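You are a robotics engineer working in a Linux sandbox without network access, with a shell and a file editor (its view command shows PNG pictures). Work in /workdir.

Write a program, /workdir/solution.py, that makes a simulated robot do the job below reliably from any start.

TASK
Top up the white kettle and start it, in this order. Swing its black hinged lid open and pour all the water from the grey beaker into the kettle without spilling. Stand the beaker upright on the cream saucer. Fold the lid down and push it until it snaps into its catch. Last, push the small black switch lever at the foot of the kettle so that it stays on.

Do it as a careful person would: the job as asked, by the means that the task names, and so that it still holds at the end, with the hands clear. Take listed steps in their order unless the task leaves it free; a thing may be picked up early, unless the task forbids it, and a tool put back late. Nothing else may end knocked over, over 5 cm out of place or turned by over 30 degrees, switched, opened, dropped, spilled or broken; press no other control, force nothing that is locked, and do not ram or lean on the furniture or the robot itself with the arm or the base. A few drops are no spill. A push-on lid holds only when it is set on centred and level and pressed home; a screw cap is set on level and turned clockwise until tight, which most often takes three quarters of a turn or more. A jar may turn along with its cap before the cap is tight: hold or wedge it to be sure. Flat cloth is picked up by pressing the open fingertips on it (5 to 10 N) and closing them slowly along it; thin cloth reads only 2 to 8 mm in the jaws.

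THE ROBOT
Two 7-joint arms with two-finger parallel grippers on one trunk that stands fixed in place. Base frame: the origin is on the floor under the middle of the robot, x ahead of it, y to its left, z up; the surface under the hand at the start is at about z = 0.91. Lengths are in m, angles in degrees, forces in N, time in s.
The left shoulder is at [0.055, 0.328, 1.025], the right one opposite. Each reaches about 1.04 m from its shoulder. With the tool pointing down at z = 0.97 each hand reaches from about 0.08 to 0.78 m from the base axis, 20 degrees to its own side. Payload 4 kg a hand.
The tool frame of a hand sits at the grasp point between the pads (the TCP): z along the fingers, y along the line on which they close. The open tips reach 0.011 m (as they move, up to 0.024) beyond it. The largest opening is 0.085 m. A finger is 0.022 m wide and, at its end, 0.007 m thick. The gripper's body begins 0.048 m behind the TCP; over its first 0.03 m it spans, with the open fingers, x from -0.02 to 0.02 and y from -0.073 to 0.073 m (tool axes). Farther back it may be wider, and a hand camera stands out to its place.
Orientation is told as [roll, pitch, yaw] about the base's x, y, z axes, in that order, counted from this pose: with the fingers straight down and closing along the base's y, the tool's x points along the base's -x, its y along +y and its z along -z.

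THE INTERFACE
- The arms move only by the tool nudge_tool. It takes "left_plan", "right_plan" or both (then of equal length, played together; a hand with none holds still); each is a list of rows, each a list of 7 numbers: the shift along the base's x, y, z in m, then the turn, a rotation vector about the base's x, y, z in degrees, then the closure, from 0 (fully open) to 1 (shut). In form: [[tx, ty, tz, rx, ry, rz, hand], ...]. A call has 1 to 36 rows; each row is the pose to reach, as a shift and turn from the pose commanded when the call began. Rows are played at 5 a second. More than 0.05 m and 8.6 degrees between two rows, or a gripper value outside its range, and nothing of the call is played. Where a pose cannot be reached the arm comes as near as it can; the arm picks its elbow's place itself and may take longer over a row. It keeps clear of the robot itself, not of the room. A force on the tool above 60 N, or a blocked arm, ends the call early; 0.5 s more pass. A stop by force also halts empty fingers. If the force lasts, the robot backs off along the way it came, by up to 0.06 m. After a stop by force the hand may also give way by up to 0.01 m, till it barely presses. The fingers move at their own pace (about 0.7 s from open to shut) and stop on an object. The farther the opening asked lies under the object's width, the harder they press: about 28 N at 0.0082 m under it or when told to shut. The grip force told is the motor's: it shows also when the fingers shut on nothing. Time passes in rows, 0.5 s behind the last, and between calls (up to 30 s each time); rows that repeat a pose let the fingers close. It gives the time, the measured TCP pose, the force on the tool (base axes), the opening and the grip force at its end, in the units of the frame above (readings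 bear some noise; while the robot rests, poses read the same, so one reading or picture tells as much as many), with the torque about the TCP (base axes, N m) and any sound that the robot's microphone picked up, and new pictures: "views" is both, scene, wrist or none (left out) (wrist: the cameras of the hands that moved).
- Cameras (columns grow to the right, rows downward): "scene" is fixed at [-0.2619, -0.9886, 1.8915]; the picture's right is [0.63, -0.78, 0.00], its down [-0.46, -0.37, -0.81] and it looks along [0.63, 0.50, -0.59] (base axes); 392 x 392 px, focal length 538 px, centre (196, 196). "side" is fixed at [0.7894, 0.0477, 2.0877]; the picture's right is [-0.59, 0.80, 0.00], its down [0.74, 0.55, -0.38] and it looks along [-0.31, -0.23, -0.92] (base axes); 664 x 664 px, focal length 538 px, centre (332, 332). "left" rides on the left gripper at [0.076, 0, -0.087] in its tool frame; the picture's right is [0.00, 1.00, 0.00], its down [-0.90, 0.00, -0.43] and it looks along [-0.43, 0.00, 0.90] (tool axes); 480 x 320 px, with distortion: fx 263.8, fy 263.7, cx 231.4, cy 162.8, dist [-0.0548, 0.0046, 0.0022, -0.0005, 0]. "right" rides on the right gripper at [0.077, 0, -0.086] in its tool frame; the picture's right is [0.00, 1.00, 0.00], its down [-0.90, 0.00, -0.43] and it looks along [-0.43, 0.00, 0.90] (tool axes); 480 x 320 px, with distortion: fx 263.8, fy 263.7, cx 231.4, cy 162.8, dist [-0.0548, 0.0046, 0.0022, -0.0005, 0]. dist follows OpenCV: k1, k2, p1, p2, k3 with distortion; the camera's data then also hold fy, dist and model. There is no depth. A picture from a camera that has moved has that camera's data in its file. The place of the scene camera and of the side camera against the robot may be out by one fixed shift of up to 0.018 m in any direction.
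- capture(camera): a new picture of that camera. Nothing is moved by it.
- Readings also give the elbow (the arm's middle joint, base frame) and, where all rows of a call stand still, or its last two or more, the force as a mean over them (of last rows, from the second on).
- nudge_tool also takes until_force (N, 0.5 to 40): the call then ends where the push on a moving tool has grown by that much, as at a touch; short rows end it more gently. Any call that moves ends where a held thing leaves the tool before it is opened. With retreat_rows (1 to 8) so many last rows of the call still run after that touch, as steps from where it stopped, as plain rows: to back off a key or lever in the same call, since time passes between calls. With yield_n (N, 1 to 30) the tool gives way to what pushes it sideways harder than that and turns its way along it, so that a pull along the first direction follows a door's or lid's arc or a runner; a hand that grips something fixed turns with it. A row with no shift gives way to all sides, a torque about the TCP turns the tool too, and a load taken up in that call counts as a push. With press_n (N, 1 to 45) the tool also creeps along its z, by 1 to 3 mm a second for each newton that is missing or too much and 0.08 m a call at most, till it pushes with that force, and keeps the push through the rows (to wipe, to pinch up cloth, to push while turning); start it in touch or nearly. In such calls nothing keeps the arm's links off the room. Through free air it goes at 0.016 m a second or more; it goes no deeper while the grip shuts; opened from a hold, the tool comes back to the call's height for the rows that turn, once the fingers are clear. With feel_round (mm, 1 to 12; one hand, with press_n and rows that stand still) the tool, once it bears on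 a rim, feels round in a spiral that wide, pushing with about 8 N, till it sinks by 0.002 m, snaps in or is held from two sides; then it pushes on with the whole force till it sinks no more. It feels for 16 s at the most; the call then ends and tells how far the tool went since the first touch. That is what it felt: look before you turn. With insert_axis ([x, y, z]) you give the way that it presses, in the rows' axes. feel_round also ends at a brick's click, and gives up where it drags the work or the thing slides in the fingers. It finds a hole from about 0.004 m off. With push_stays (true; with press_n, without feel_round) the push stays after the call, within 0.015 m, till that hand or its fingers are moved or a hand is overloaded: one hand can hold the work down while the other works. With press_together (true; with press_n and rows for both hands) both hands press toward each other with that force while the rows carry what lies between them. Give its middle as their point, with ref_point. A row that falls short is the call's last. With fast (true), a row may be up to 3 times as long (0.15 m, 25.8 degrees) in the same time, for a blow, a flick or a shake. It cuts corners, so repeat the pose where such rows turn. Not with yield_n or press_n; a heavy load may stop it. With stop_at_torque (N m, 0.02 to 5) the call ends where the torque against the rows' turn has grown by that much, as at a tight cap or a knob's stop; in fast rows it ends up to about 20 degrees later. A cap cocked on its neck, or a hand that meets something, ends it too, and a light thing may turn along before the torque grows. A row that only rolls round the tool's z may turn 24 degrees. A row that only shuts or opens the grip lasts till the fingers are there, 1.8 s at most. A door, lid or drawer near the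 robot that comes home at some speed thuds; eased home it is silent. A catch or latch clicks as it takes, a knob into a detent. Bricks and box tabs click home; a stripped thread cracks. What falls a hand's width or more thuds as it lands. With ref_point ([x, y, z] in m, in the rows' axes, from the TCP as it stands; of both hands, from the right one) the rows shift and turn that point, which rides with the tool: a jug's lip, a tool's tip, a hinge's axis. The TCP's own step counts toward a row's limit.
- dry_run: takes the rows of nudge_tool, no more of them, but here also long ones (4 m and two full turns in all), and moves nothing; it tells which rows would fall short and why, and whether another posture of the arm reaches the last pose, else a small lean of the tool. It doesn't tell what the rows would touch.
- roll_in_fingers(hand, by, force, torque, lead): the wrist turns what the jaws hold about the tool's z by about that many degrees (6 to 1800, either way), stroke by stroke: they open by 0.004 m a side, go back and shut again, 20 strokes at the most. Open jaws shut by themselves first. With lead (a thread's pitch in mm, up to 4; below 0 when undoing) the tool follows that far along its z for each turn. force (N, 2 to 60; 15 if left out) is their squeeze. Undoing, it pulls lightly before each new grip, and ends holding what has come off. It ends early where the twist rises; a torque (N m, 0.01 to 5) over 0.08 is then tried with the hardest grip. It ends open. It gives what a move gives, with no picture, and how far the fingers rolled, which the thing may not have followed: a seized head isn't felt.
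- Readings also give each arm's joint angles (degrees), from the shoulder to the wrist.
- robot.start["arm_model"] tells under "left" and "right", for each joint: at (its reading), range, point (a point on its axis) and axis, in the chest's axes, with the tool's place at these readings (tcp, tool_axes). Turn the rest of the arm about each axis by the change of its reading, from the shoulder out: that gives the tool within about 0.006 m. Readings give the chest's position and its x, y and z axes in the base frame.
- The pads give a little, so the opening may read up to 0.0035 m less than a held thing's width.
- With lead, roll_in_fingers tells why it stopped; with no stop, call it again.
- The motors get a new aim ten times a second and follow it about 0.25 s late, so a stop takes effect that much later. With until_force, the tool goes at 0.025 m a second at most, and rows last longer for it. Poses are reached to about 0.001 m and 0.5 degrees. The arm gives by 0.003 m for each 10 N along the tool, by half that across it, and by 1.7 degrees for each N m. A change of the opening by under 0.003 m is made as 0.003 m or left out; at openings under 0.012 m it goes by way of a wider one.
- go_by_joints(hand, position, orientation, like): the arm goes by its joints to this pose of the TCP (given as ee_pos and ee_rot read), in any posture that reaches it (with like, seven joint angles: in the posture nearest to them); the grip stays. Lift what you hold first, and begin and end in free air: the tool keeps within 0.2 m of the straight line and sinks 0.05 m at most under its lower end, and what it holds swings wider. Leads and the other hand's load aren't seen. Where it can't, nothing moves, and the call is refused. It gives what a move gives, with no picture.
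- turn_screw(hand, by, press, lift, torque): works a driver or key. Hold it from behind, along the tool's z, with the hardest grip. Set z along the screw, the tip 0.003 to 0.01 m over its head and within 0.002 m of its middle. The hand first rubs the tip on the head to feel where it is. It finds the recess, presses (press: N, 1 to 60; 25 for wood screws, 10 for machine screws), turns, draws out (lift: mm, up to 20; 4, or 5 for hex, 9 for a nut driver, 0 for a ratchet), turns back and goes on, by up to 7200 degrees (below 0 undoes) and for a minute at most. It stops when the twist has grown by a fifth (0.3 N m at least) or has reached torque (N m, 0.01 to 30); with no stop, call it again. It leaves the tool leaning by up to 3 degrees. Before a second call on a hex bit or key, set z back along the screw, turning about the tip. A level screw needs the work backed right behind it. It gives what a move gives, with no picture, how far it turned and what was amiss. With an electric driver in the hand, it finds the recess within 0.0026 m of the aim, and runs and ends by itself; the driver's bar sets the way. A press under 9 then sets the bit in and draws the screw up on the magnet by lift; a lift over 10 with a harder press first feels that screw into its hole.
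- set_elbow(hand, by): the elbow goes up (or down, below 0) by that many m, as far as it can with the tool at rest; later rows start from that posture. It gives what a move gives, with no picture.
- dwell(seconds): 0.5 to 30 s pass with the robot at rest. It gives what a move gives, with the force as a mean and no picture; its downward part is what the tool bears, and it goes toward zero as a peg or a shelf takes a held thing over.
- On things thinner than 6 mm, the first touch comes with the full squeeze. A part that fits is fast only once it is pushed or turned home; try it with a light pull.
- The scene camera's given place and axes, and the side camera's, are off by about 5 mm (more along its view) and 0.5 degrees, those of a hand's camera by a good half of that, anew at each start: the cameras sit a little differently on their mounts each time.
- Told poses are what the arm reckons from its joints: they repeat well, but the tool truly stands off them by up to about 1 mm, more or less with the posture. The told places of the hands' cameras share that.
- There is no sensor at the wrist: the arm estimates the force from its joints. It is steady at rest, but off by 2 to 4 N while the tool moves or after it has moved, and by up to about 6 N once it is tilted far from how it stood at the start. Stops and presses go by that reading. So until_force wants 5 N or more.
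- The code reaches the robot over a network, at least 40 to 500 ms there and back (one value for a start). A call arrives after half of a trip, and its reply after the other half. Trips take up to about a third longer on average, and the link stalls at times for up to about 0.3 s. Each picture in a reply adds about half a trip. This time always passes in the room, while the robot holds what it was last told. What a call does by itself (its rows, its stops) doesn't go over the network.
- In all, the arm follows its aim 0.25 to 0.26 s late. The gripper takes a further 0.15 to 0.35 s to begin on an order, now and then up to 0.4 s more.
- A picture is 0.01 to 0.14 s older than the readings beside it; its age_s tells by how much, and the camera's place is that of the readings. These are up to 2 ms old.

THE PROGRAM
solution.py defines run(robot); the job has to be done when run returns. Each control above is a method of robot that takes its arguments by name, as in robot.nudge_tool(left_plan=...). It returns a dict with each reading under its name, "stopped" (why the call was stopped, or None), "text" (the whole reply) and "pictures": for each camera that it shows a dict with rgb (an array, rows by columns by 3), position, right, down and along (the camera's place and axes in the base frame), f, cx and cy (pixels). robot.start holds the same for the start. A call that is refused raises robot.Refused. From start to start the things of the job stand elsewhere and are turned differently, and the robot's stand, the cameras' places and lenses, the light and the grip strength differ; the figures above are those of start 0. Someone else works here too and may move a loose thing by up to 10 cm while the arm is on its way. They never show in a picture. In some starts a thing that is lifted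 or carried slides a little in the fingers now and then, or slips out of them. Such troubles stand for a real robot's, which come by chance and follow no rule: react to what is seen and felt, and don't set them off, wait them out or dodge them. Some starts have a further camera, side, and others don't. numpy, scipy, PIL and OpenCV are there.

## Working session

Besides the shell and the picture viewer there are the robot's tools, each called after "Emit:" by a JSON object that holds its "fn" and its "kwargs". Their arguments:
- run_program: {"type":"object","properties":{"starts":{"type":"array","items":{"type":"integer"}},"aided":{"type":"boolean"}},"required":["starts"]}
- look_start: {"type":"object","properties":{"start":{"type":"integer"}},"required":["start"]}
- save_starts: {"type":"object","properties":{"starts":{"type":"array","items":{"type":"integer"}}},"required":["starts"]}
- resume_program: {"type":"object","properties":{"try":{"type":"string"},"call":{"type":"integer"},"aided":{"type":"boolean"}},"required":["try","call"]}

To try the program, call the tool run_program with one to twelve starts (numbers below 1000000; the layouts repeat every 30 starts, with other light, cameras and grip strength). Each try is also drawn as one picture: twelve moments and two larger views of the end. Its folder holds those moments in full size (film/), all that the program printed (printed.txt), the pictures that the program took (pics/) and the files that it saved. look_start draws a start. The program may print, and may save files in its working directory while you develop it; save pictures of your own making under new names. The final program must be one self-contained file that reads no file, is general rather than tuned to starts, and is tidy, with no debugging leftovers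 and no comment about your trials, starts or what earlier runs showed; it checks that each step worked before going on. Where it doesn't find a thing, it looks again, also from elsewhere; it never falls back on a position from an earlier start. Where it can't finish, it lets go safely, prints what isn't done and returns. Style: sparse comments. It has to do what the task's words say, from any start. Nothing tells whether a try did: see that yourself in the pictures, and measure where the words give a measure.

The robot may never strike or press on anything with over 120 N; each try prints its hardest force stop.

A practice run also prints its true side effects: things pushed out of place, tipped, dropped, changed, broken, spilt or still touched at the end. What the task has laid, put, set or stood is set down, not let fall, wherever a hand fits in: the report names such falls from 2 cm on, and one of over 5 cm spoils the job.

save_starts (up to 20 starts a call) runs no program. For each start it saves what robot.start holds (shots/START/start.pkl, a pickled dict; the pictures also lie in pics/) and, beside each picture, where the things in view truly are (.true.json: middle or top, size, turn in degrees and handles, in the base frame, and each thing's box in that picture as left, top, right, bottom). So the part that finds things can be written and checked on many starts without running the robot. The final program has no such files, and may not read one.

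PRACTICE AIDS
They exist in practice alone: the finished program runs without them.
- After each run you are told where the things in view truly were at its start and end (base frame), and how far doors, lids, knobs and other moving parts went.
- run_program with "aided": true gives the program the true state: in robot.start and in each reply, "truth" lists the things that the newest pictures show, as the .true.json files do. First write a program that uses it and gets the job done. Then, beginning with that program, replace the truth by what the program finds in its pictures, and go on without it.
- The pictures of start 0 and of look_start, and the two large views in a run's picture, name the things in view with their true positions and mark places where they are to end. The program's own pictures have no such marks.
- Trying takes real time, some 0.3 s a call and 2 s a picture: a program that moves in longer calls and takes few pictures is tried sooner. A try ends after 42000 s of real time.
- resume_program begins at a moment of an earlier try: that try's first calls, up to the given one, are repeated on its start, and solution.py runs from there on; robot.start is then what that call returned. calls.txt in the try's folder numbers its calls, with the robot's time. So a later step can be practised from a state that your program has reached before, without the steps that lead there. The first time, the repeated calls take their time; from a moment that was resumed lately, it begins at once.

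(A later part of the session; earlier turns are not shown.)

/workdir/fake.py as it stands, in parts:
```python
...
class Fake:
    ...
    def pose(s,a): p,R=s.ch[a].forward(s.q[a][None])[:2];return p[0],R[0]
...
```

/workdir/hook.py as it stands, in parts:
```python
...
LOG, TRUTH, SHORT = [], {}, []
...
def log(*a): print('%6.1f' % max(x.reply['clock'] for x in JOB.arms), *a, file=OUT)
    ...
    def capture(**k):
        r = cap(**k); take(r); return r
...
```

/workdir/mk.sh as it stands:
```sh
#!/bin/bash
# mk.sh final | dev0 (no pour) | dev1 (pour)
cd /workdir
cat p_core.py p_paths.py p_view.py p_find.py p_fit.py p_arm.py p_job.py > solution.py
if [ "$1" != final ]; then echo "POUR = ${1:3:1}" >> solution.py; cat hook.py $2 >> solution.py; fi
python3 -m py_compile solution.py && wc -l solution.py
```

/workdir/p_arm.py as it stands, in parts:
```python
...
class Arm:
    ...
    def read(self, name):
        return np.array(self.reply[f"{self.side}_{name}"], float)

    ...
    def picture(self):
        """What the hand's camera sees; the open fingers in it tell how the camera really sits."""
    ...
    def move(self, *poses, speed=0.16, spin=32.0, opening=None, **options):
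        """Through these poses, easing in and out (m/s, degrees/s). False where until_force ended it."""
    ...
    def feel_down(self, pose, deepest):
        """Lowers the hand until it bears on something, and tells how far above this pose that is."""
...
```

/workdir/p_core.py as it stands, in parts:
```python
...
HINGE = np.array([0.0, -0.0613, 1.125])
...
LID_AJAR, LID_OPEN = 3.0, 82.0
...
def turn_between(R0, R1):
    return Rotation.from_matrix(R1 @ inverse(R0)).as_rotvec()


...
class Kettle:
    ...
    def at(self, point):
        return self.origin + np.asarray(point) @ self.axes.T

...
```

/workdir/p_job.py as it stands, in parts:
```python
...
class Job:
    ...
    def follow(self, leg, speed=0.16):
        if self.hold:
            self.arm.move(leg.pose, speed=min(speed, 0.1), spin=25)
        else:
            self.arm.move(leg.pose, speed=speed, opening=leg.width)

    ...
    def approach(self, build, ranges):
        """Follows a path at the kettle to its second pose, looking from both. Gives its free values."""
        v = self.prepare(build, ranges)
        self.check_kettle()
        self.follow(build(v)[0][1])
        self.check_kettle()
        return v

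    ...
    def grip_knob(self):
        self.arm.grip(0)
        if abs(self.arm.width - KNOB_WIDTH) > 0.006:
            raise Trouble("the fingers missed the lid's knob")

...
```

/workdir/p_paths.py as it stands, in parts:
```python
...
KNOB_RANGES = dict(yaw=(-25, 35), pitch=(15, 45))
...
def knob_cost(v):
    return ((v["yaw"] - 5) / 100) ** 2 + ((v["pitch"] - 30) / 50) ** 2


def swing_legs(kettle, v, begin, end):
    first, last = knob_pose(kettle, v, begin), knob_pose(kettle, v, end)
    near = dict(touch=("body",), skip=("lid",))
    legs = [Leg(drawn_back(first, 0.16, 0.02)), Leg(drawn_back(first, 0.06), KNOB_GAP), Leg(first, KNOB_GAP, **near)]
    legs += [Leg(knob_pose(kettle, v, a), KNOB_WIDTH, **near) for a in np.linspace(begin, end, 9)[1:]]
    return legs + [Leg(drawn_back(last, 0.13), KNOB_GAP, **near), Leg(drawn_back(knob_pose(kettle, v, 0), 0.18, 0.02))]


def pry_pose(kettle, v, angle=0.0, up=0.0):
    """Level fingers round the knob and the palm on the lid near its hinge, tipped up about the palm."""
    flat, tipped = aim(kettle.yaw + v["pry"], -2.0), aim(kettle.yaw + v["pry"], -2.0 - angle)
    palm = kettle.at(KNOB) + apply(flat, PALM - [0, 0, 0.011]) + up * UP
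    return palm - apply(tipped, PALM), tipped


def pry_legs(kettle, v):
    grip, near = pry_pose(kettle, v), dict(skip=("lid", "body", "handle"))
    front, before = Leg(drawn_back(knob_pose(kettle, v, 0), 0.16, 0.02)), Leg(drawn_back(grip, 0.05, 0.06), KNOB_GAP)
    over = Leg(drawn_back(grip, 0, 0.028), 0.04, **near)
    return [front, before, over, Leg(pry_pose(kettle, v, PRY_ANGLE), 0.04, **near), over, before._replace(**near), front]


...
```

View /workdir/runs/029_start77/film.png

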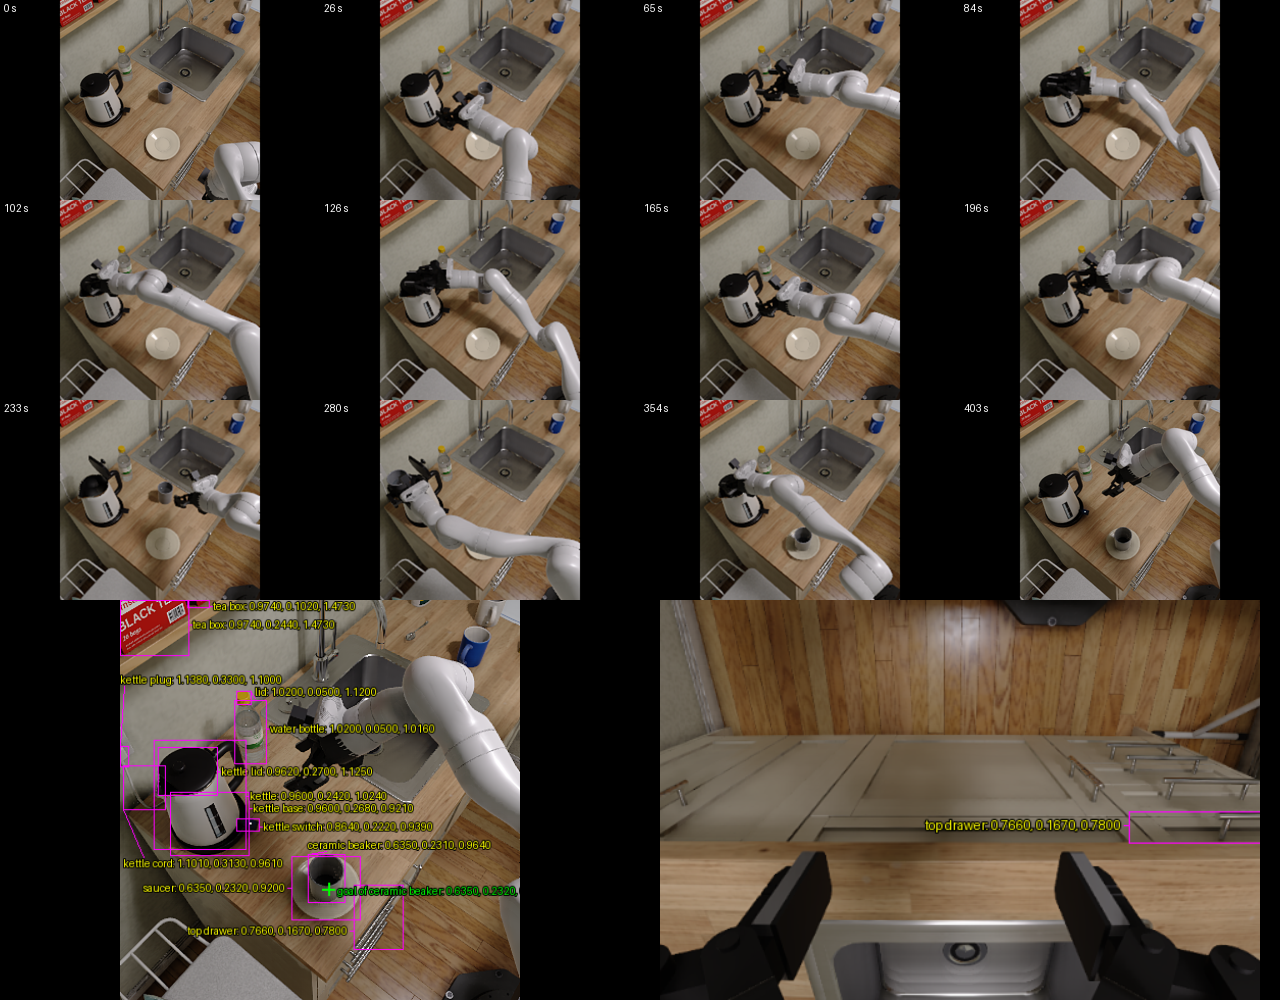

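View /workdir/runs/029_start70/film.png

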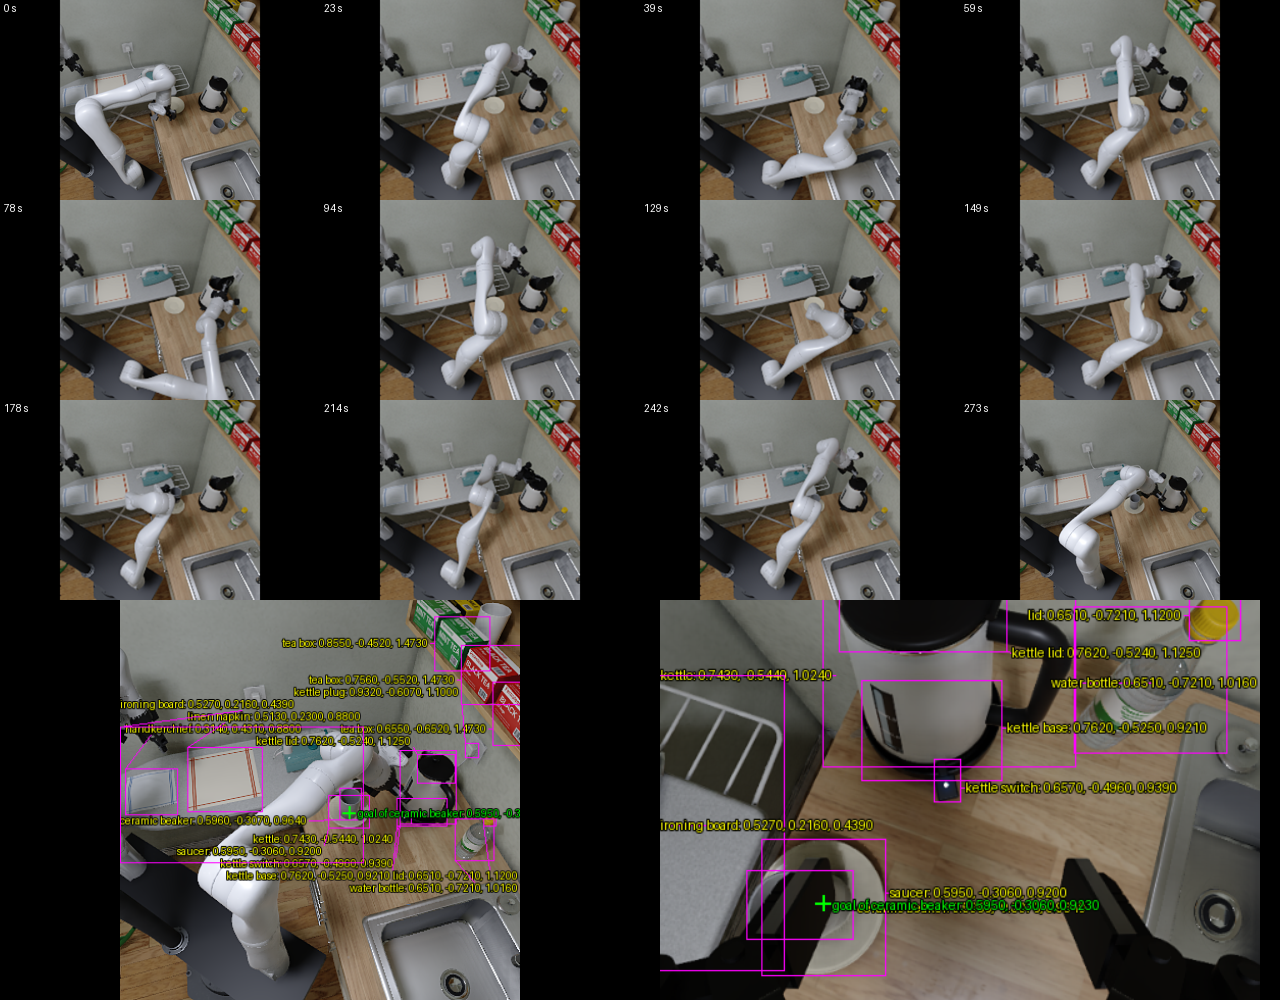

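```bash
cd /workdir; ./mk.sh dev0; grep -l "left" /dev/null; for r in 019_start50 018_start20 016_start17 024_start47; do echo $r; sed -n '1,/== pour/p' runs/$r/out.txt | grep -v "kettle share\|pic \|survey" | cut -c1-190; done
```

```text
1594 solution.py
019_start50
   0.0 == locate_kettle
   0.0 == visit
   0.0     plan direct cost 0.01 worst 0.97 joint range {'yaw': 4.0, 'pitch': 30.0, 'distance': 0.387} [-109  -21  -77   90  -21   95 -149]
   0.0     plan repost cost 0.01 worst 1.00 other arm {'yaw': -5.0, 'pitch': 30.0, 'distance': 0.381} [-22  23 -38  79  38  25 -27]
   8.4     repost off by 1 miss 0.000 
   8.4     plan direct cost 0.00 worst 1.00 reach {'yaw': -3.0, 'pitch': 30.0, 'distance': 0.381} [-22  23 -38  79  37  25 -27]
   9.9 == pry_lid
   9.9     plan direct cost 0.54 worst 0.65 reach {'pry': 39.0, 'yaw': 8.0, 'pitch': 31.0} [-19  22 -34  80  39  24 -31]
   9.9     plan repost cost 0.43 worst 0.82 reach {'pry': 40.0, 'yaw': 14.0, 'pitch': 29.0} [-11  42 -69  57  92  69 -62]
  18.9     repost off by 5 miss 0.000 
  18.9     plan direct cost 0.42 worst 0.79 reach {'pry': 41.0, 'yaw': 15.0, 'pitch': 29.0} [-10  40 -65  58  88  66 -62]
  31.6     send {'until_force': 7} p [0.951 0.274 1.147] F [ 2.5 -1.1  5.7] w 0.0405 stopped in row 11 (left hand): the force on the tool changed by as much as was asked; the commanded pose 
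  31.6     touch at -1.0 mm
  44.1 == swing_lid
  44.1     plan direct cost 0.00 worst 1.00 reach {'yaw': 5.0, 'pitch': 30.0} [-10  38 -59  63  88  61 -68]
  56.7     send {'until_force': 7} p [0.947 0.277 1.167] F [-2.6 -1.9 -1.4] w 0.0235 
  70.2 == pour
018_start20
016_start17
   0.0 == locate_kettle
   0.0 == visit
   0.0     plan direct cost 0.01 worst 0.97 joint range {'yaw': 4.0, 'pitch': 29.0, 'distance': 0.408} [-107  -16  -82   90  -16   92 -155]
   7.6 == pry_lid
   7.6     plan direct cost 0.66 worst 0.69 reach {'pry': 40.0, 'yaw': 19.0, 'pitch': 27.0} [-152  -18 -153   80    4   22  -14]
   7.6     plan repost cost 0.54 worst 0.75 reach {'pry': 40.0, 'yaw': 19.0, 'pitch': 24.0} [-139  -34 -137   63   18   33  -45]
  16.3     repost off by 5 miss 0.000 
  16.3     plan direct cost 0.61 worst 0.74 beaker {'pry': 40.0, 'yaw': 21.0, 'pitch': 27.0} [-138  -35 -133   63   12   32  -42]
  28.6     send {'until_force': 7} p [0.951 0.276 1.147] F [ 8.2 -0.7  1.9] w 0.0403 stopped in row 12 (left hand): the force on the tool changed by as much as was asked; the commanded pose 
  28.6     touch at -1.1 mm
  40.4 == swing_lid
  40.4     plan direct cost 0.05 worst 0.89 joint range {'yaw': 18.0, 'pitch': 22.0} [-139  -37 -133   59   10   37  -41]
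  52.5     send {'until_force': 7} p [0.946 0.275 1.167] F [ 7.7 -5.2 -0.3] w 0.0236 
  66.4 == pour
024_start47
   0.0 == locate_kettle
   0.0 == visit
   0.0     plan direct cost 0.01 worst 1.00 reach {'yaw': 4.0, 'pitch': 30.0, 'distance': 0.398} [-108  -17  -81   90  -17   93 -154]
   0.0     plan repost cost 0.01 worst 1.00 other arm {'yaw': -5.0, 'pitch': 28.0, 'distance': 0.386} [-34  24 -54  84  54  25 -39]
   8.0     repost off by 3 miss 0.001 
   8.0     plan direct cost 0.00 worst 1.00 reach {'yaw': -3.0, 'pitch': 28.0, 'distance': 0.38} [-34  24 -52  84  51  24 -37]
   9.5 == pry_lid
   9.5 !! INJECT kettle open_lid [61. 22.  0.]
   9.5     plan direct cost 1.15 worst 0.18 reach {'pry': 40.0, 'yaw': 20.0, 'pitch': 24.0} [-29  23 -47  85  54  24 -43]
   9.5     plan repost cost 0.49 worst 0.68 reach {'pry': 41.0, 'yaw': 14.0, 'pitch': 25.0} [-25  52 -87  59  99  57 -48]
  18.0     repost off by 5 miss 0.001 
  18.0     plan direct cost 0.50 worst 0.67 reach {'pry': 41.0, 'yaw': 12.0, 'pitch': 24.0} [-25  50 -82  59  95  54 -48]
  20.8 !! TROUBLE the kettle or its lid is not where it should be @ open_lid/pry_lid/approach/check_kettle
  20.8 == back_off
  25.9 == locate_kettle
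  25.9 == visit
  25.9     plan direct cost 0.00 worst 1.00 reach {'yaw': -2.0, 'pitch': 17.0, 'distance': 0.381} [-31  41 -91  58  85  60 -39]
  28.7 == pry_lid
  28.7     plan direct cost 0.41 worst 0.81 reach {'pry': 41.0, 'yaw': 15.0, 'pitch': 29.0} [-41  49 -84  95 122  46 -84]
  45.6     send {'until_force': 7} p [0.95  0.273 1.146] F [-1.7  0.   1.9] w 0.0405 stopped in row 10 (left hand): the force on the tool changed by as much as was asked; the commanded pose 
  45.6     touch at -0.6 mm
  54.6     send {} p [0.951 0.273 1.152] F [-1.7 -0.5 -0.5] w 0.0503 left hand out of reach, approached as far as the arm can: row 1 (row 1: the arm is stretched; short by 0.0 m and 3.0 degr
  54.6 !! reach f reach, approached as far as the arm can: row 1 (row 1: the arm is stretched; short by 0.0 m and 3.0 degrees)
  57.6 == swing_lid
  57.6     plan direct cost 0.00 worst 1.00 reach {'yaw': 5.0, 'pitch': 30.0} [-10  44 -72  57  95  71 -63]
  69.7     send {'until_force': 7} p [0.948 0.277 1.167] F [ 2.5 -1.8 -1.4] w 0.0235 
  82.9 == poursed: can't read runs/018_start20/out.txt: No such file or directory
```

Emit:
{"fn": "run_program", "kwargs": {"starts": [77], "aided": true}}

```text
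start 77: the program ran to its end; ended at 289 s after 123 calls; force stops 0; side effects: none; picture: runs/030_start77/film.png
truly, at the start (base frame, m): kettle lid middle [0.96, 0.265, 1.125], turned to -0.0 degrees (shut 0.0, open 82.0); ceramic beaker middle [0.776, 0.032, 0.958], turned -161.0 degrees; kettle middle [0.96, 0.237, 1.024], turned -90.0 degrees; saucer middle [0.635, 0.232, 0.92], turned -110.0 degrees; kettle switch middle [0.863, 0.213, 0.948], turned to 0.0 degrees (shut 0.0, open 14.0); linen napkin middle [0.25, 0.625, 0.88], its own corners [[0.39, 0.485, 0.88], [0.39, 0.765, 0.88], [0.11, 0.765, 0.88], [0.11, 0.485, 0.88]], 100% lying open; iron heat dial middle [0.635, 0.625, 0.958], turned to 0.0 degrees (shut 0.0, open 270.0); ironing board middle [0.27, 0.625, 0.439], turned 180.0 degrees
truly, at the end (base frame, m): kettle lid middle [0.962, 0.271, 1.125], turned to -0.0 degrees (shut 0.0, open 82.0); ceramic beaker middle [0.776, 0.032, 0.958], turned -161.0 degrees; kettle middle [0.96, 0.243, 1.024], turned -92.0 degrees; saucer middle [0.635, 0.232, 0.92], turned -110.0 degrees; kettle switch middle [0.863, 0.222, 0.948], turned to 0.0 degrees (shut 0.0, open 14.0); tea box middle [0.974, 0.244, 1.473], turned -90.0 degrees; tea box middle [0.974, 0.102, 1.473], turned -93.0 degrees; kettle plug middle [1.138, 0.33, 1.1], turned -90.0 degrees; lid middle [1.02, 0.05, 1.12], turned -90.0 degrees; kettle base middle [0.96, 0.268, 0.921], turned -90.0 degrees; kettle cord middle [1.101, 0.313, 0.961]; water bottle middle [1.02, 0.05, 1.016], turned -90.0 degrees; tea box middle [0.974, -0.04, 1.473], turned -91.0 degrees
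truly, parts that move: kettle lid turns from 0 (shut) to 82 (open) degrees: -0 at the start, -0 to 0.2 on the way, -0 at the end; kettle switch turns from 0 (shut) to 14 (open) degrees: 0 at the start, 0 to 0 on the way, 0 at the end; iron heat dial turns from 0 (shut) to 270 (open) degrees: 0 at the start, 0 to 0 on the way, 0 at the end; top drawer slides from 0 (shut) to 475 (open) mm: 0 at the start, 0 to 0 on the way, 0 at the end
Stopped: the lid is still in its catch. Not done: open the lid, pour the water, stand the beaker on the saucer, shut the lid, switch the kettle on.
clock | 289.2 | real 540 | TROUBLE no clear path (reach) @ open_lid/pry_lid/approach/prepare | TROUBLE the lid is still in its catch @ open_lid/swing_lid | TROUBLE the lid is still in its catch @ open_lid/swing_lid | TROUBLE the lid is still in its catch @ open_lid/swing_lid | TROUBLE the lid is still in its catch @ open_lid/swing_lid | TROUBLE the lid is still in its catch @ open_lid/swing_lid
```

```bash
cd /workdir; cut -c1-200 runs/030_start77/out.txt | head -75; cat probe.py; ls old snap
```

```text
   0.0 == locate_kettle
   0.0 == visit
   0.0     plan direct cost 0.05 worst 0.77 joint range {'yaw': -6.0, 'pitch': 30.0, 'distance': 0.383} [113 -38  63  93  34 104 133]
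   0.0     plan repost cost 0.01 worst 1.00 other arm {'yaw': -5.0, 'pitch': 30.0, 'distance': 0.383} [141 -59  68  81 104  71 -47]
  11.3     repost off by 3 miss 0.001 
  11.3     plan direct cost 0.00 worst 1.00 reach {'yaw': -4.0, 'pitch': 25.0, 'distance': 0.382} [140 -57  71  81 101  68 -47]
  12.8   pic 0 locate_kettle/visit/look
  12.8     kettle share 0.96 n 352 lid -0.0 err [-0.1 -0.2 -0.1  0.9 -0. ] tilt 0
  12.8     kettle share 0.97 n 351 lid -0.0 err [-0.1 -0.2 -0.1  0.9 -0. ] tilt 0
  12.8     kettle share 0.97 n 351 lid 0.3 err [-0.1 -0.2 -0.1  0.7  0.3] tilt 0
  12.8     survey beaker None None saucer None bottle [ 0.05  -0.213]
  12.8 == pry_lid
  12.8     plan direct cost 63.43 worst -46.31 reach {'pry': 35.0, 'yaw': -16.0, 'pitch': 15.0} [137 -58  72  94 111  66 -62]
  12.8     plan repost cost 3.73 worst -0.52 swing {'pry': 38.0, 'yaw': 13.0, 'pitch': 15.0} [ 56  34  62  87  28   5 -60]
  12.8     plan repost cost 3.73 worst -0.53 swing {'pry': 38.0, 'yaw': 13.0, 'pitch': 15.0} [ 56  34  62  87  29   5 -60]
  12.8     plan repost cost 3.73 worst -0.53 swing {'pry': 38.0, 'yaw': 13.0, 'pitch': 15.0} [ 56  34  62  87  29   5 -60]
  12.8 !! TROUBLE no clear path (reach) @ open_lid/pry_lid/approach/prepare
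  12.8 == back_off
  28.0 == locate_kettle
  28.0 == visit
  28.0     plan direct cost 0.00 worst 1.00 reach {'yaw': -4.0, 'pitch': 24.0, 'distance': 0.381} [132 -48  60  88  98  73 -54]
  30.1   pic 1 locate_kettle/visit/look
  30.1     kettle share 0.95 n 348 lid -0.1 err [ 0.2 -0.5 -0.2  0.9 -0.1] tilt 0
  30.1     kettle share 0.95 n 349 lid -0.1 err [ 0.2 -0.5 -0.2  0.9 -0.1] tilt 0
  30.1     kettle share 0.95 n 348 lid 0.2 err [ 0.2 -0.6 -0.1  0.7  0.2] tilt 0
  30.1     kettle share 0.78 n 340 lid 42.3 err [ 0.3 -0.5 -0.2  0.8 42.3] tilt 0
  30.1     survey beaker [-0.4 -1.1] z 1.0049 tilt 0.0 saucer None bottle [ 0.048 -0.211]
  30.1 == pry_lid
  30.1     plan direct cost 63.57 worst -46.74 reach {'pry': 35.0, 'yaw': -16.0, 'pitch': 15.0} [136 -58  71  96 111  67 -63]
  30.1     plan repost cost 1.22 worst 0.30 swing {'pry': 37.0, 'yaw': 17.0, 'pitch': 20.0} [ 60  46  84  75 -43  27  -4]
  45.1     repost off by 3 miss 0.001 
  45.1     plan direct cost 0.55 worst 0.81 reach {'pry': 38.0, 'yaw': 20.0, 'pitch': 23.0} [ 60  46  83  75 -40  26  -6]
  48.0   pic 2 open_lid/pry_lid/approach/check_kettle/look
  48.0     kettle share 0.95 n 309 lid -0.3 err [-0.6 -0.1 -0.1 -0.1 -0.3] tilt 0
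  50.6   pic 3 open_lid/pry_lid/approach/check_kettle/look
  50.6     kettle share 0.97 n 37 lid 1.0 err [-2.5 -2.1 -0.1 -0.3  1. ] tilt 0
  57.2     send {'until_force': 7} p [0.95  0.275 1.146] F [-2.7  2.9 -1.2] w 0.0406 stopped in row 11 (left hand): the force on the tool changed by as much as was asked; the commanded pose now lies o
  57.2     touch at -1.3 mm
  69.3 == swing_lid
  69.3     plan direct cost 0.00 worst 0.99 reach {'yaw': 8.0, 'pitch': 30.0} [ 57  47  82  66 -32  35 -16]
  72.3   pic 4 open_lid/swing_lid/approach/check_kettle/look
  72.3     kettle share 0.95 n 330 lid -0.2 err [ 0.5 -0.7 -0.2 -0.6 -0.2] tilt 0
  74.7   pic 5 open_lid/swing_lid/approach/check_kettle/look
  74.7     kettle share 0.94 n 224 lid 0.4 err [-0.  -0.5  0.1 -1.   0.4] tilt 0
  81.6     send {'until_force': 7} p [0.949 0.279 1.159] F [-2.7  0.7 -6.6] w 0.023 stopped in row 8 (left hand): the force on the tool changed by as much as was asked; the commanded pose now lies on 
  81.6 !! TROUBLE the lid is still in its catch @ open_lid/swing_lid
  81.6 == back_off
  87.1 == locate_kettle
  87.1 == visit
  87.1     plan direct cost 0.01 worst 0.94 reach {'yaw': 1.0, 'pitch': 30.0, 'distance': 0.372} [ 30  45  62  38 -35  49   1]
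  89.5   pic 6 locate_kettle/visit/look
  89.5     kettle share 0.95 n 353 lid 0.1 err [ 0.2 -0.4  0.1 -0.6  0.1] tilt 0
  89.5     kettle share 0.94 n 351 lid 0.1 err [ 0.2 -0.4  0.1 -0.6  0.1] tilt 0
  89.5     kettle share 0.95 n 355 lid 0.4 err [ 0.3 -0.5  0.2 -1.   0.4] tilt 0
  89.5     survey beaker [-0.4 -1.1] z 1.0049 tilt 0.0 saucer None bottle [ 0.049 -0.211]
  89.5 == pry_lid
  89.5     plan direct cost 0.47 worst 0.77 reach {'pry': 41.0, 'yaw': 24.0, 'pitch': 28.0} [ 45  24  55  83 -38  24  21]
  89.5     plan repost cost 0.42 worst 0.81 reach {'pry': 41.0, 'yaw': 15.0, 'pitch': 27.0} [-11  39 -62  63 -91 -62 113]
  98.0   pic 7 open_lid/pry_lid/approach/check_kettle/look
  98.0     kettle share 0.94 n 306 lid -0.2 err [-0.5 -0.5  0.1 -0.6 -0.2] tilt 0
 101.0   pic 8 open_lid/pry_lid/approach/check_kettle/look
 101.0     kettle share 0.86 n 37 lid 0.7 err [-2.1 -2.2  0.5 -0.2  0.7] tilt 0
 107.7     send {'until_force': 7} p [0.951 0.275 1.146] F [-3.4  0.3  0.8] w 0.0406 stopped in row 11 (left hand): the force on the tool changed by as much as was asked; the commanded pose now lies o
 107.7     touch at -0.7 mm
 120.0 == swing_lid
 120.0     plan direct cost 0.00 worst 1.00 reach {'yaw': 5.0, 'pitch': 30.0} [ 50  47  80  51 -28  50 -23]
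 123.0   pic 9 open_lid/swing_lid/approach/check_kettle/look
 123.0     kettle share 0.90 n 332 lid -0.1 err [-0.7 -0.7  0.2 -0.5 -0.1] tilt 0
 125.4   pic 10 open_lid/swing_lid/approach/check_kettle/look
 125.4     kettle share 0.83 n 236 lid 0.2 err [-1.2 -0.8  0.4 -0.7  0.2] tilt 0
 132.5     send {'until_force': 7} p [0.949 0.281 1.16 ] F [-3.3 -0.1 -6.6] w 0.0238 stopped in row 7 (left hand): the force on the tool changed by as much as was asked; the commanded pose now lies on
 132.5 !! TROUBLE the lid is still in its catch @ open_lid/swing_lid
 132.5 == back_off
 137.6 == locate_kettle
 137.6 == visit

def probe(a, pose, travel):
    clicks = a.clicks
    a.move(drawn_back(pose, 0, 0.008), speed=0.04)
    for f in (3, 5, 7, 9, 11, 13, 15, 18, 21):
        a.send([np.zeros(6)] * 10, press_n=f, insert_axis=[0, 0, -1])
        if a.clicks > clicks: break
    note('PROBE', 'lid' if travel > 0.01 else 'lever', f, a.read('contact_force'), '%.1f mm' % ((a.pose[0] - pose[0])[2] * 1000))
    a.send([np.r_[0, 0, 0.005 * i, 0, 0, 0] for i in range(1, 5)])
Arm.push_home = probe
old:
p_arm.py
p_core.py
p_find.py
p_fit.py
p_paths.py
p_view.py

snap:
final1
p_arm.py
p_core.py
p_find.py
p_fit.py
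p_job.py
p_paths.py
p_view.py
```

```bash
cd /workdir; cat > expA.py <<'EOF'

class End(BaseException): pass
def state(j, tag, pose):
    a = j.arm; r = j.robot.capture(camera='side'); K, l = TRUTH['kettle'], TRUTH['kettle lid']; R = j.kettle.axes
    log(tag, 'lid %.1f' % l['now'], 'tilt', K['tilt'], 'hinge', ((np.array(l['pivot']) - j.kettle.at(HINGE)) @ R * 1000).round(1), 'axis', np.array(l['axis']) @ R,
        'dp', ((a.pose[0] - pose[0]) @ R * 1000).round(1), 'dR', (np.degrees(turn_between(pose[1], a.pose[1])) @ R).round(1),
        'F', (a.read('contact_force') @ R).round(1), 'T', (a.read('ft_torque') @ R).round(2), 'w %.4f' % a.width)
def pry(j):
    def build(v):
        legs = pry_legs(j.kettle, v) + swing_legs(j.kettle, v, LID_AJAR, LID_OPEN)
        return legs, knob_cost(v) + ((v["pry"] - 65) / 40) ** 2
    v = j.approach(build, dict(pry=(35, 70), **KNOB_RANGES))
    arm, kettle, legs = j.arm, j.kettle, pry_legs(j.kettle, v)
    j.follow(legs[2])
    arm.move(pry_pose(kettle, v, 0, 0.008), speed=0.05); state(j, 'above', pry_pose(kettle, v, 0, 0.008))
    height = arm.feel_down(pry_pose(kettle, v), 0.009); state(j, 'touch', pry_pose(kettle, v))
    j.grip_knob(); state(j, 'grip', pry_pose(kettle, v))
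    for a in (0, 2, 4, 6, 9, 12, 15):
        p = pry_pose(kettle, v, a, min(height, 0.001) - 0.002)
        arm.move(p, speed=0.02, spin=6); arm.pressing = p; state(j, 'a%d' % a, p); arm.picture()
        if TRUTH['kettle lid']['now'] > 2.5: break
    raise End
Job.pry_lid = pry
_run2 = run
def run(robot):
    with contextlib.suppress(End): _run2(robot)
EOF
./mk.sh dev0 expA.py
```

```text
1620 solution.py
```

Emit:
{"fn": "run_program", "kwargs": {"starts": [77], "aided": true}}

```text
start 77: the program ran to its end; ended at 166 s after 110 calls; force stops 0; side effects: kettle lid is still touched; picture: runs/031_start77/film.png
truly, at the start (base frame, m): kettle lid middle [0.96, 0.265, 1.125], turned to -0.0 degrees (shut 0.0, open 82.0); ceramic beaker middle [0.776, 0.032, 0.958], turned -161.0 degrees; kettle middle [0.96, 0.237, 1.024], turned -90.0 degrees; saucer middle [0.635, 0.232, 0.92], turned -110.0 degrees; kettle switch middle [0.863, 0.213, 0.948], turned to 0.0 degrees (shut 0.0, open 14.0); linen napkin middle [0.25, 0.625, 0.88], its own corners [[0.39, 0.485, 0.88], [0.39, 0.765, 0.88], [0.11, 0.765, 0.88], [0.11, 0.485, 0.88]], 100% lying open; iron heat dial middle [0.635, 0.625, 0.958], turned to 0.0 degrees (shut 0.0, open 270.0); ironing board middle [0.27, 0.625, 0.439], turned 180.0 degrees
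truly, at the end (base frame, m): kettle lid middle [0.96, 0.267, 1.125], turned to -0.0 degrees (shut 0.0, open 82.0); ceramic beaker middle [0.776, 0.032, 0.958], turned -161.0 degrees; kettle middle [0.959, 0.239, 1.024], turned -91.0 degrees; saucer middle [0.635, 0.232, 0.92], turned -110.0 degrees; kettle switch middle [0.862, 0.217, 0.948], turned to 0.0 degrees (shut 0.0, open 14.0); kettle plug middle [1.138, 0.33, 1.1], turned -90.0 degrees; lid middle [1.02, 0.05, 1.12], turned -90.0 degrees; kettle base middle [0.96, 0.268, 0.921], turned -90.0 degrees; kettle cord middle [1.101, 0.313, 0.961]; water bottle middle [1.02, 0.05, 1.016], turned -90.0 degrees; tea box middle [0.974, 0.244, 1.473], turned -90.0 degrees; tea box middle [0.974, 0.102, 1.473], turned -93.0 degrees; top drawer middle [0.766, 0.167, 0.78], slid to 0.0 (shut 0.0, open 0.475); tea box middle [0.974, -0.04, 1.473], turned -91.0 degrees
truly, parts that move: kettle lid turns from 0 (shut) to 82 (open) degrees: -0 at the start, -0 to 0.3 on the way, -0 at the end; kettle switch turns from 0 (shut) to 14 (open) degrees: 0 at the start, 0 to 0 on the way, 0 at the end; iron heat dial turns from 0 (shut) to 270 (open) degrees: 0 at the start, 0 to 0 on the way, 0 at the end; top drawer slides from 0 (shut) to 475 (open) mm: 0 at the start, 0 to 0 on the way, 0 at the end
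clock | 165.2 | real 368 | TROUBLE no clear path (reach) @ open_lid/approach/prepare | TROUBLE stopped in row 5 (left hand): the held thing left the tool; the commanded pose is now the measured one | TROUBLE stopped in row 5 (left hand): the held thing left the tool; the commanded pose is now the measured one
```

```bash
cd /workdir; cat runs/031_start77/out.txt | cut -c1-260 | head -80; echo; cat expA.py
```

```text
   0.0 == locate_kettle
   0.0 == visit
   0.0     plan direct cost 0.05 worst 0.77 joint range {'yaw': -6.0, 'pitch': 30.0, 'distance': 0.383} [113 -38  63  93  34 104 133]
   0.0     plan repost cost 0.01 worst 1.00 other arm {'yaw': -5.0, 'pitch': 30.0, 'distance': 0.383} [141 -59  68  81 104  71 -47]
  11.2     repost off by 3 miss 0.000 
  11.2     plan direct cost 0.00 worst 1.00 reach {'yaw': -3.0, 'pitch': 24.0, 'distance': 0.379} [140 -57  71  81 102  69 -48]
  12.7   pic 0 locate_kettle/visit/look
  12.7     kettle share 0.95 n 355 lid -0.0 err [ 0.2 -0.4 -0.1  1.1 -0. ] tilt 0
  12.7     kettle share 0.95 n 354 lid -0.0 err [ 0.2 -0.4 -0.2  1.1 -0. ] tilt 0
  12.7     kettle share 0.96 n 355 lid 0.2 err [ 0.2 -0.4 -0.1  0.9  0.2] tilt 0
  12.7     kettle share 0.79 n 346 lid 43.0 err [ 0.3 -0.3 -0.2  1.  43. ] tilt 0
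  12.7     survey beaker None None saucer None bottle [ 0.054 -0.216]
  12.7     plan direct cost 63.74 worst -47.26 reach {'pry': 35.0, 'yaw': -16.0, 'pitch': 15.0} [137 -58  73  94 112  66 -63]
  12.7     plan repost cost 3.80 worst -0.53 swing {'pry': 38.0, 'yaw': 13.0, 'pitch': 15.0} [ 56  34  62  87  28   4 -59]
  12.7     plan repost cost 3.81 worst -0.59 swing {'pry': 38.0, 'yaw': 13.0, 'pitch': 15.0} [ 56  34  62  87  31   5 -62]
  12.7     plan repost cost 3.81 worst -0.54 swing {'pry': 38.0, 'yaw': 13.0, 'pitch': 15.0} [ 56  34  62  87  29   4 -60]
  12.7 !! TROUBLE no clear path (reach) @ open_lid/approach/prepare
  12.7 == back_off
  27.6 == locate_kettle
  27.6 == visit
  27.6     plan direct cost 0.00 worst 1.00 reach {'yaw': -3.0, 'pitch': 24.0, 'distance': 0.379} [132 -49  61  88  99  73 -55]
  29.8   pic 1 locate_kettle/visit/look
  29.8     kettle share 0.96 n 349 lid -0.0 err [ 0.3 -0.8 -0.2  0.8 -0. ] tilt 0
  29.8     kettle share 0.97 n 348 lid -0.0 err [ 0.3 -0.8 -0.2  0.9 -0. ] tilt 0
  29.8     kettle share 0.96 n 351 lid 0.2 err [ 0.3 -0.8 -0.1  0.6  0.2] tilt 0
  29.8     survey beaker [-0.3 -1.6] z 1.0050 tilt 0.0 saucer None bottle [ 0.05  -0.213]
  29.8     plan direct cost 63.66 worst -47.01 reach {'pry': 35.0, 'yaw': -16.0, 'pitch': 15.0} [136 -57  72  96 112  67 -65]
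  29.8     plan repost cost 1.22 worst 0.33 swing {'pry': 38.0, 'yaw': 17.0, 'pitch': 20.0} [ 60  46  84  76 -43  26  -4]
  44.8     repost off by 1 miss 0.001 
  44.8     plan direct cost 0.56 worst 0.77 reach {'pry': 38.0, 'yaw': 19.0, 'pitch': 24.0} [ 60  46  83  76 -41  26  -4]
  47.7   pic 2 open_lid/approach/check_kettle/look
  47.7     kettle share 0.95 n 307 lid -0.2 err [-0.6  0.1 -0.1 -0.1 -0.2] tilt 0
  50.4   pic 3 open_lid/approach/check_kettle/look
  50.4     kettle share 0.89 n 36 lid 0.9 err [-2.4 -1.9  0.1 -0.2  0.9] tilt 0
  54.3 above lid -0.0 tilt 0 hinge [ 0.7 -0.1  0.1] axis [1.    0.002 0.   ] dp [-0.1 -0.  -0.1] dR [0.  0.2 0. ] F [-2.8  0.8 -1.4] T [-0.1   0.04 -0.57] w 0.0406
  57.6     send {'until_force': 7} p [0.95  0.275 1.146] F [-2.3  1.4  5.4] w 0.0406 
  57.6     touch at -1.3 mm
  57.6 touch lid -0.0 tilt 0 hinge [ 0.7 -0.1  0.1] axis [1.    0.002 0.   ] dp [-1.2  1.1 -1.3] dR [-0.3 -0.5  0.1] F [-2.3  1.4  5.4] T [-0.36 -0.08 -0.49] w 0.0406
  59.6 grip lid -0.0 tilt 0 hinge [ 0.7 -0.1  0.1] axis [1.    0.002 0.   ] dp [-0.9 -1.7 -1.5] dR [-0.3 -0.3  0.1] F [-1.8 -0.1  4.6] T [-0.24  0.1  -0.88] w 0.0238
  61.3 a0 lid -0.0 tilt 0 hinge [0.7 0.9 0.1] axis [1.    0.002 0.   ] dp [-0.9 -1.7  1.8] dR [-0.3 -0.3 -0.1] F [-2.6 -0.6 -0.1] T [-0.01  0.02 -0.71] w 0.0238
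  61.3   pic 4 open_lid
  63.3 a2 lid 0.1 tilt 0 hinge [0.7 0.9 0.1] axis [1.    0.002 0.   ] dp [-0.5 -1.   0.2] dR [-1.5  0.9 -0. ] F [-2.  -0.8 -0.1] T [-0.79  0.58 -0.41] w 0.0238
  63.3   pic 5 open_lid
  65.8 a4 lid 0.1 tilt 0 hinge [ 0.7 -0.1  0.1] axis [1.    0.002 0.   ] dp [-0.7 -1.6 -0.3] dR [-1.9  1.3 -0.3] F [-4.8 -1.5 -3.9] T [-0.74  0.82 -0.59] w 0.0238
  65.8   pic 6 open_lid
  68.2 a6 lid 0.2 tilt 1 hinge [-0.3 -1.1  0.1] axis [1.    0.002 0.01 ] dp [-1.1 -2.3 -0.2] dR [-1.8  1.4 -0.4] F [-6.3 -2.4 -2.9] T [-1.21  1.16 -0.58] w 0.0238
  68.2   pic 7 open_lid
  70.9 a9 lid 0.1 tilt 0 hinge [-0.3 -0.1  0.1] axis [ 1.    -0.008  0.   ] dp [-0.5 -1.5  0.4] dR [-1.2  0.9 -0. ] F [-2.1 -1.8 -0.3] T [-0.42  0.17 -0.3 ] w 0.0238
  70.9   pic 8 open_lid
  73.4 a12 lid 0.0 tilt 0 hinge [0.7 0.9 0.1] axis [ 1.    -0.008  0.   ] dp [-0.2 -0.8  1.9] dR [-0.4 -0.2 -0.2] F [-0.1 -3.2 -0.2] T [-0.38  0.11 -0.03] w 0.0211
  73.4   pic 9 open_lid
  75.7     send {} p [0.944 0.27  1.159] F [-2.4 -1.6 -0.5] w 0.0 stopped in row 5 (left hand): the held thing left the tool; the commanded pose is now the measured one
  75.7 !! TROUBLE stopped in row 5 (left hand): the held thing left the tool; the commanded pose is now the measured one @ open_lid
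  75.7 == back_off
  80.1 == locate_kettle
  80.1 == visit
  80.1     plan direct cost 0.05 worst 0.92 reach {'yaw': 18.0, 'pitch': 29.0, 'distance': 0.363} [ 47  93 123  54 -28  35 -72]
  83.2   pic 10 locate_kettle/visit/look
  83.2     kettle share 0.98 n 356 lid 0.1 err [-0.2 -0.4  0.1 -0.5  0.1] tilt 0
  83.2     kettle share 0.98 n 357 lid 0.1 err [-0.2 -0.4  0.1 -0.5  0.1] tilt 0
  83.2     kettle share 0.83 n 328 lid 11.7 err [-0.1 -0.2  0.3 -0.9 11.7] tilt 0
  83.2     kettle share 0.79 n 335 lid 66.2 err [-0.2 -0.2  0.2 -0.5 66.2] tilt 0
  83.2     survey beaker [-0.3 -1.6] z 1.0050 tilt 0.0 saucer None bottle [ 0.049 -0.213]
  83.2     plan direct cost 0.46 worst 0.79 reach {'pry': 41.0, 'yaw': 24.0, 'pitch': 28.0} [ 61  42  78  73 -28  35 -16]
  83.2     plan repost cost 0.45 worst 0.78 reach {'pry': 41.0, 'yaw': 23.0, 'pitch': 28.0} [ 48  43  66  52 -12  47 -30]
  92.5   pic 11 open_lid/approach/check_kettle/look
  92.5     kettle share 0.96 n 309 lid -0.3 err [-0.1 -0.7 -0.  -0.2 -0.3] tilt 0
  95.4   pic 12 open_lid/approach/check_kettle/look
  95.4     kettle share 0.92 n 37 lid 0.9 err [-2.  -2.5  0.5 -0.2  0.9] tilt 0
  99.3 above lid -0.0 tilt 0 hinge [0.2 0.7 0.2] axis [1.    0.004 0.   ] dp [0.1 0.2 0.3] dR [0.1 0.3 0. ] F [-3.9  1.2 -1.5] T [-0.01 -0.01 -0.72] w 0.0406
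 102.8     send {'until_force': 7} p [0.951 0.275 1.146] F [-3.6  1.5 -1.9] w 0.0406 stopped in row 12 (left hand): the force on the tool changed by as much as was asked; the commanded pose now lies on the row's line, as far along as t
 102.8     touch at -1.4 mm
 102.8 touch lid -0.0 tilt 0 hinge [0.2 0.7 0.2] axis [1.    0.004 0.   ] dp [-0.8  0.4 -1.4] dR [-0.4 -0.4  0.1] F [-3.6  1.4 -1.9] T [-0.03 -0.08 -0.58] w 0.0406
 104.8 grip lid -0.0 tilt 0 hinge [0.2 0.7 0.2] axis [1.    0.004 0.   ] dp [-0.1 -0.8 -1.1] dR [-0.  -0.2  0. ] F [-2.3  0.5 -2.3] T [ 0.16  0.   -0.85] w 0.0238
 106.5 a0 lid -0.0 tilt 0 hinge [0.2 0.7 0.2] axis [1.    0.004 0.   ] dp [-0.1 -0.7  2.3] dR [-0.  -0.2 -0.1] F [-2.  -0.3  0. ] T [ 0.09  0.01 -0.94] w 0.0238
 106.5   pic 13 open_lid
 108.5 a2 lid 0.1 tilt 0 hinge [1.2 0.7 0.2] axis [1.    0.014 0.   ] dp [0.  0.1 0.7] dR [-1.3  1.   0.2] F [-0.2 -2.8  0. ] T [-0.8   0.28 -0.14] w 0.0238
 108.5   pic 14 open_lid
 111.0 a4 lid 0.1 tilt 1 hinge [ 0.2 -0.3  0.2] axis [1.    0.014 0.01 ] dp [-0.6 -0.8 -0.2] dR [-2.   1.5  0.3] F [-4.7 -1.2 -0.8] T [-1.13  0.82 -0.66] w 0.0238
 111.0   pic 15 open_lid


class End(BaseException): pass
def state(j, tag, pose):
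    a = j.arm; r = j.robot.capture(camera='side'); K, l = TRUTH['kettle'], TRUTH['kettle lid']; R = j.kettle.axes
    log(tag, 'lid %.1f' % l['now'], 'tilt', K['tilt'], 'hinge', ((np.array(l['pivot']) - j.kettle.at(HINGE)) @ R * 1000).round(1), 'axis', np.array(l['axis']) @ R,
        'dp', ((a.pose[0] - pose[0]) @ R * 1000).round(1), 'dR', (np.degrees(turn_between(pose[1], a.pose[1])) @ R).round(1),
        'F', (a.read('contact_force') @ R).round(1), 'T', (a.read('ft_torque') @ R).round(2), 'w %.4f' % a.width)
def pry(j):
    def build(v):
        legs = pry_legs(j.kettle, v) + swing_legs(j.kettle, v, LID_AJAR, LID_OPEN)
        return legs, knob_cost(v) + ((v["pry"] - 65) / 40) ** 2
    v = j.approach(build, dict(pry=(35, 70), **KNOB_RANGES))
    arm, kettle, legs = j.arm, j.kettle, pry_legs(j.kettle, v)
    j.follow(legs[2])
    arm.move(pry_pose(kettle, v, 0, 0.008), speed=0.05); state(j, 'above', pry_pose(kettle, v, 0, 0.008))
    height = arm.feel_down(pry_pose(kettle, v), 0.009); state(j, 'touch', pry_pose(kettle, v))
    j.grip_knob(); state(j, 'grip', pry_pose(kettle, v))
    for a in (0, 2, 4, 6, 9, 12, 15):
        p = pry_pose(kettle, v, a, min(height, 0.001) - 0.002)
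        arm.move(p, speed=0.02, spin=6); arm.pressing = p; state(j, 'a%d' % a, p); arm.picture()
        if TRUTH['kettle lid']['now'] > 2.5: break
    raise End
Job.pry_lid = pry
_run2 = run
def run(robot):
    with contextlib.suppress(End): _run2(robot)
```

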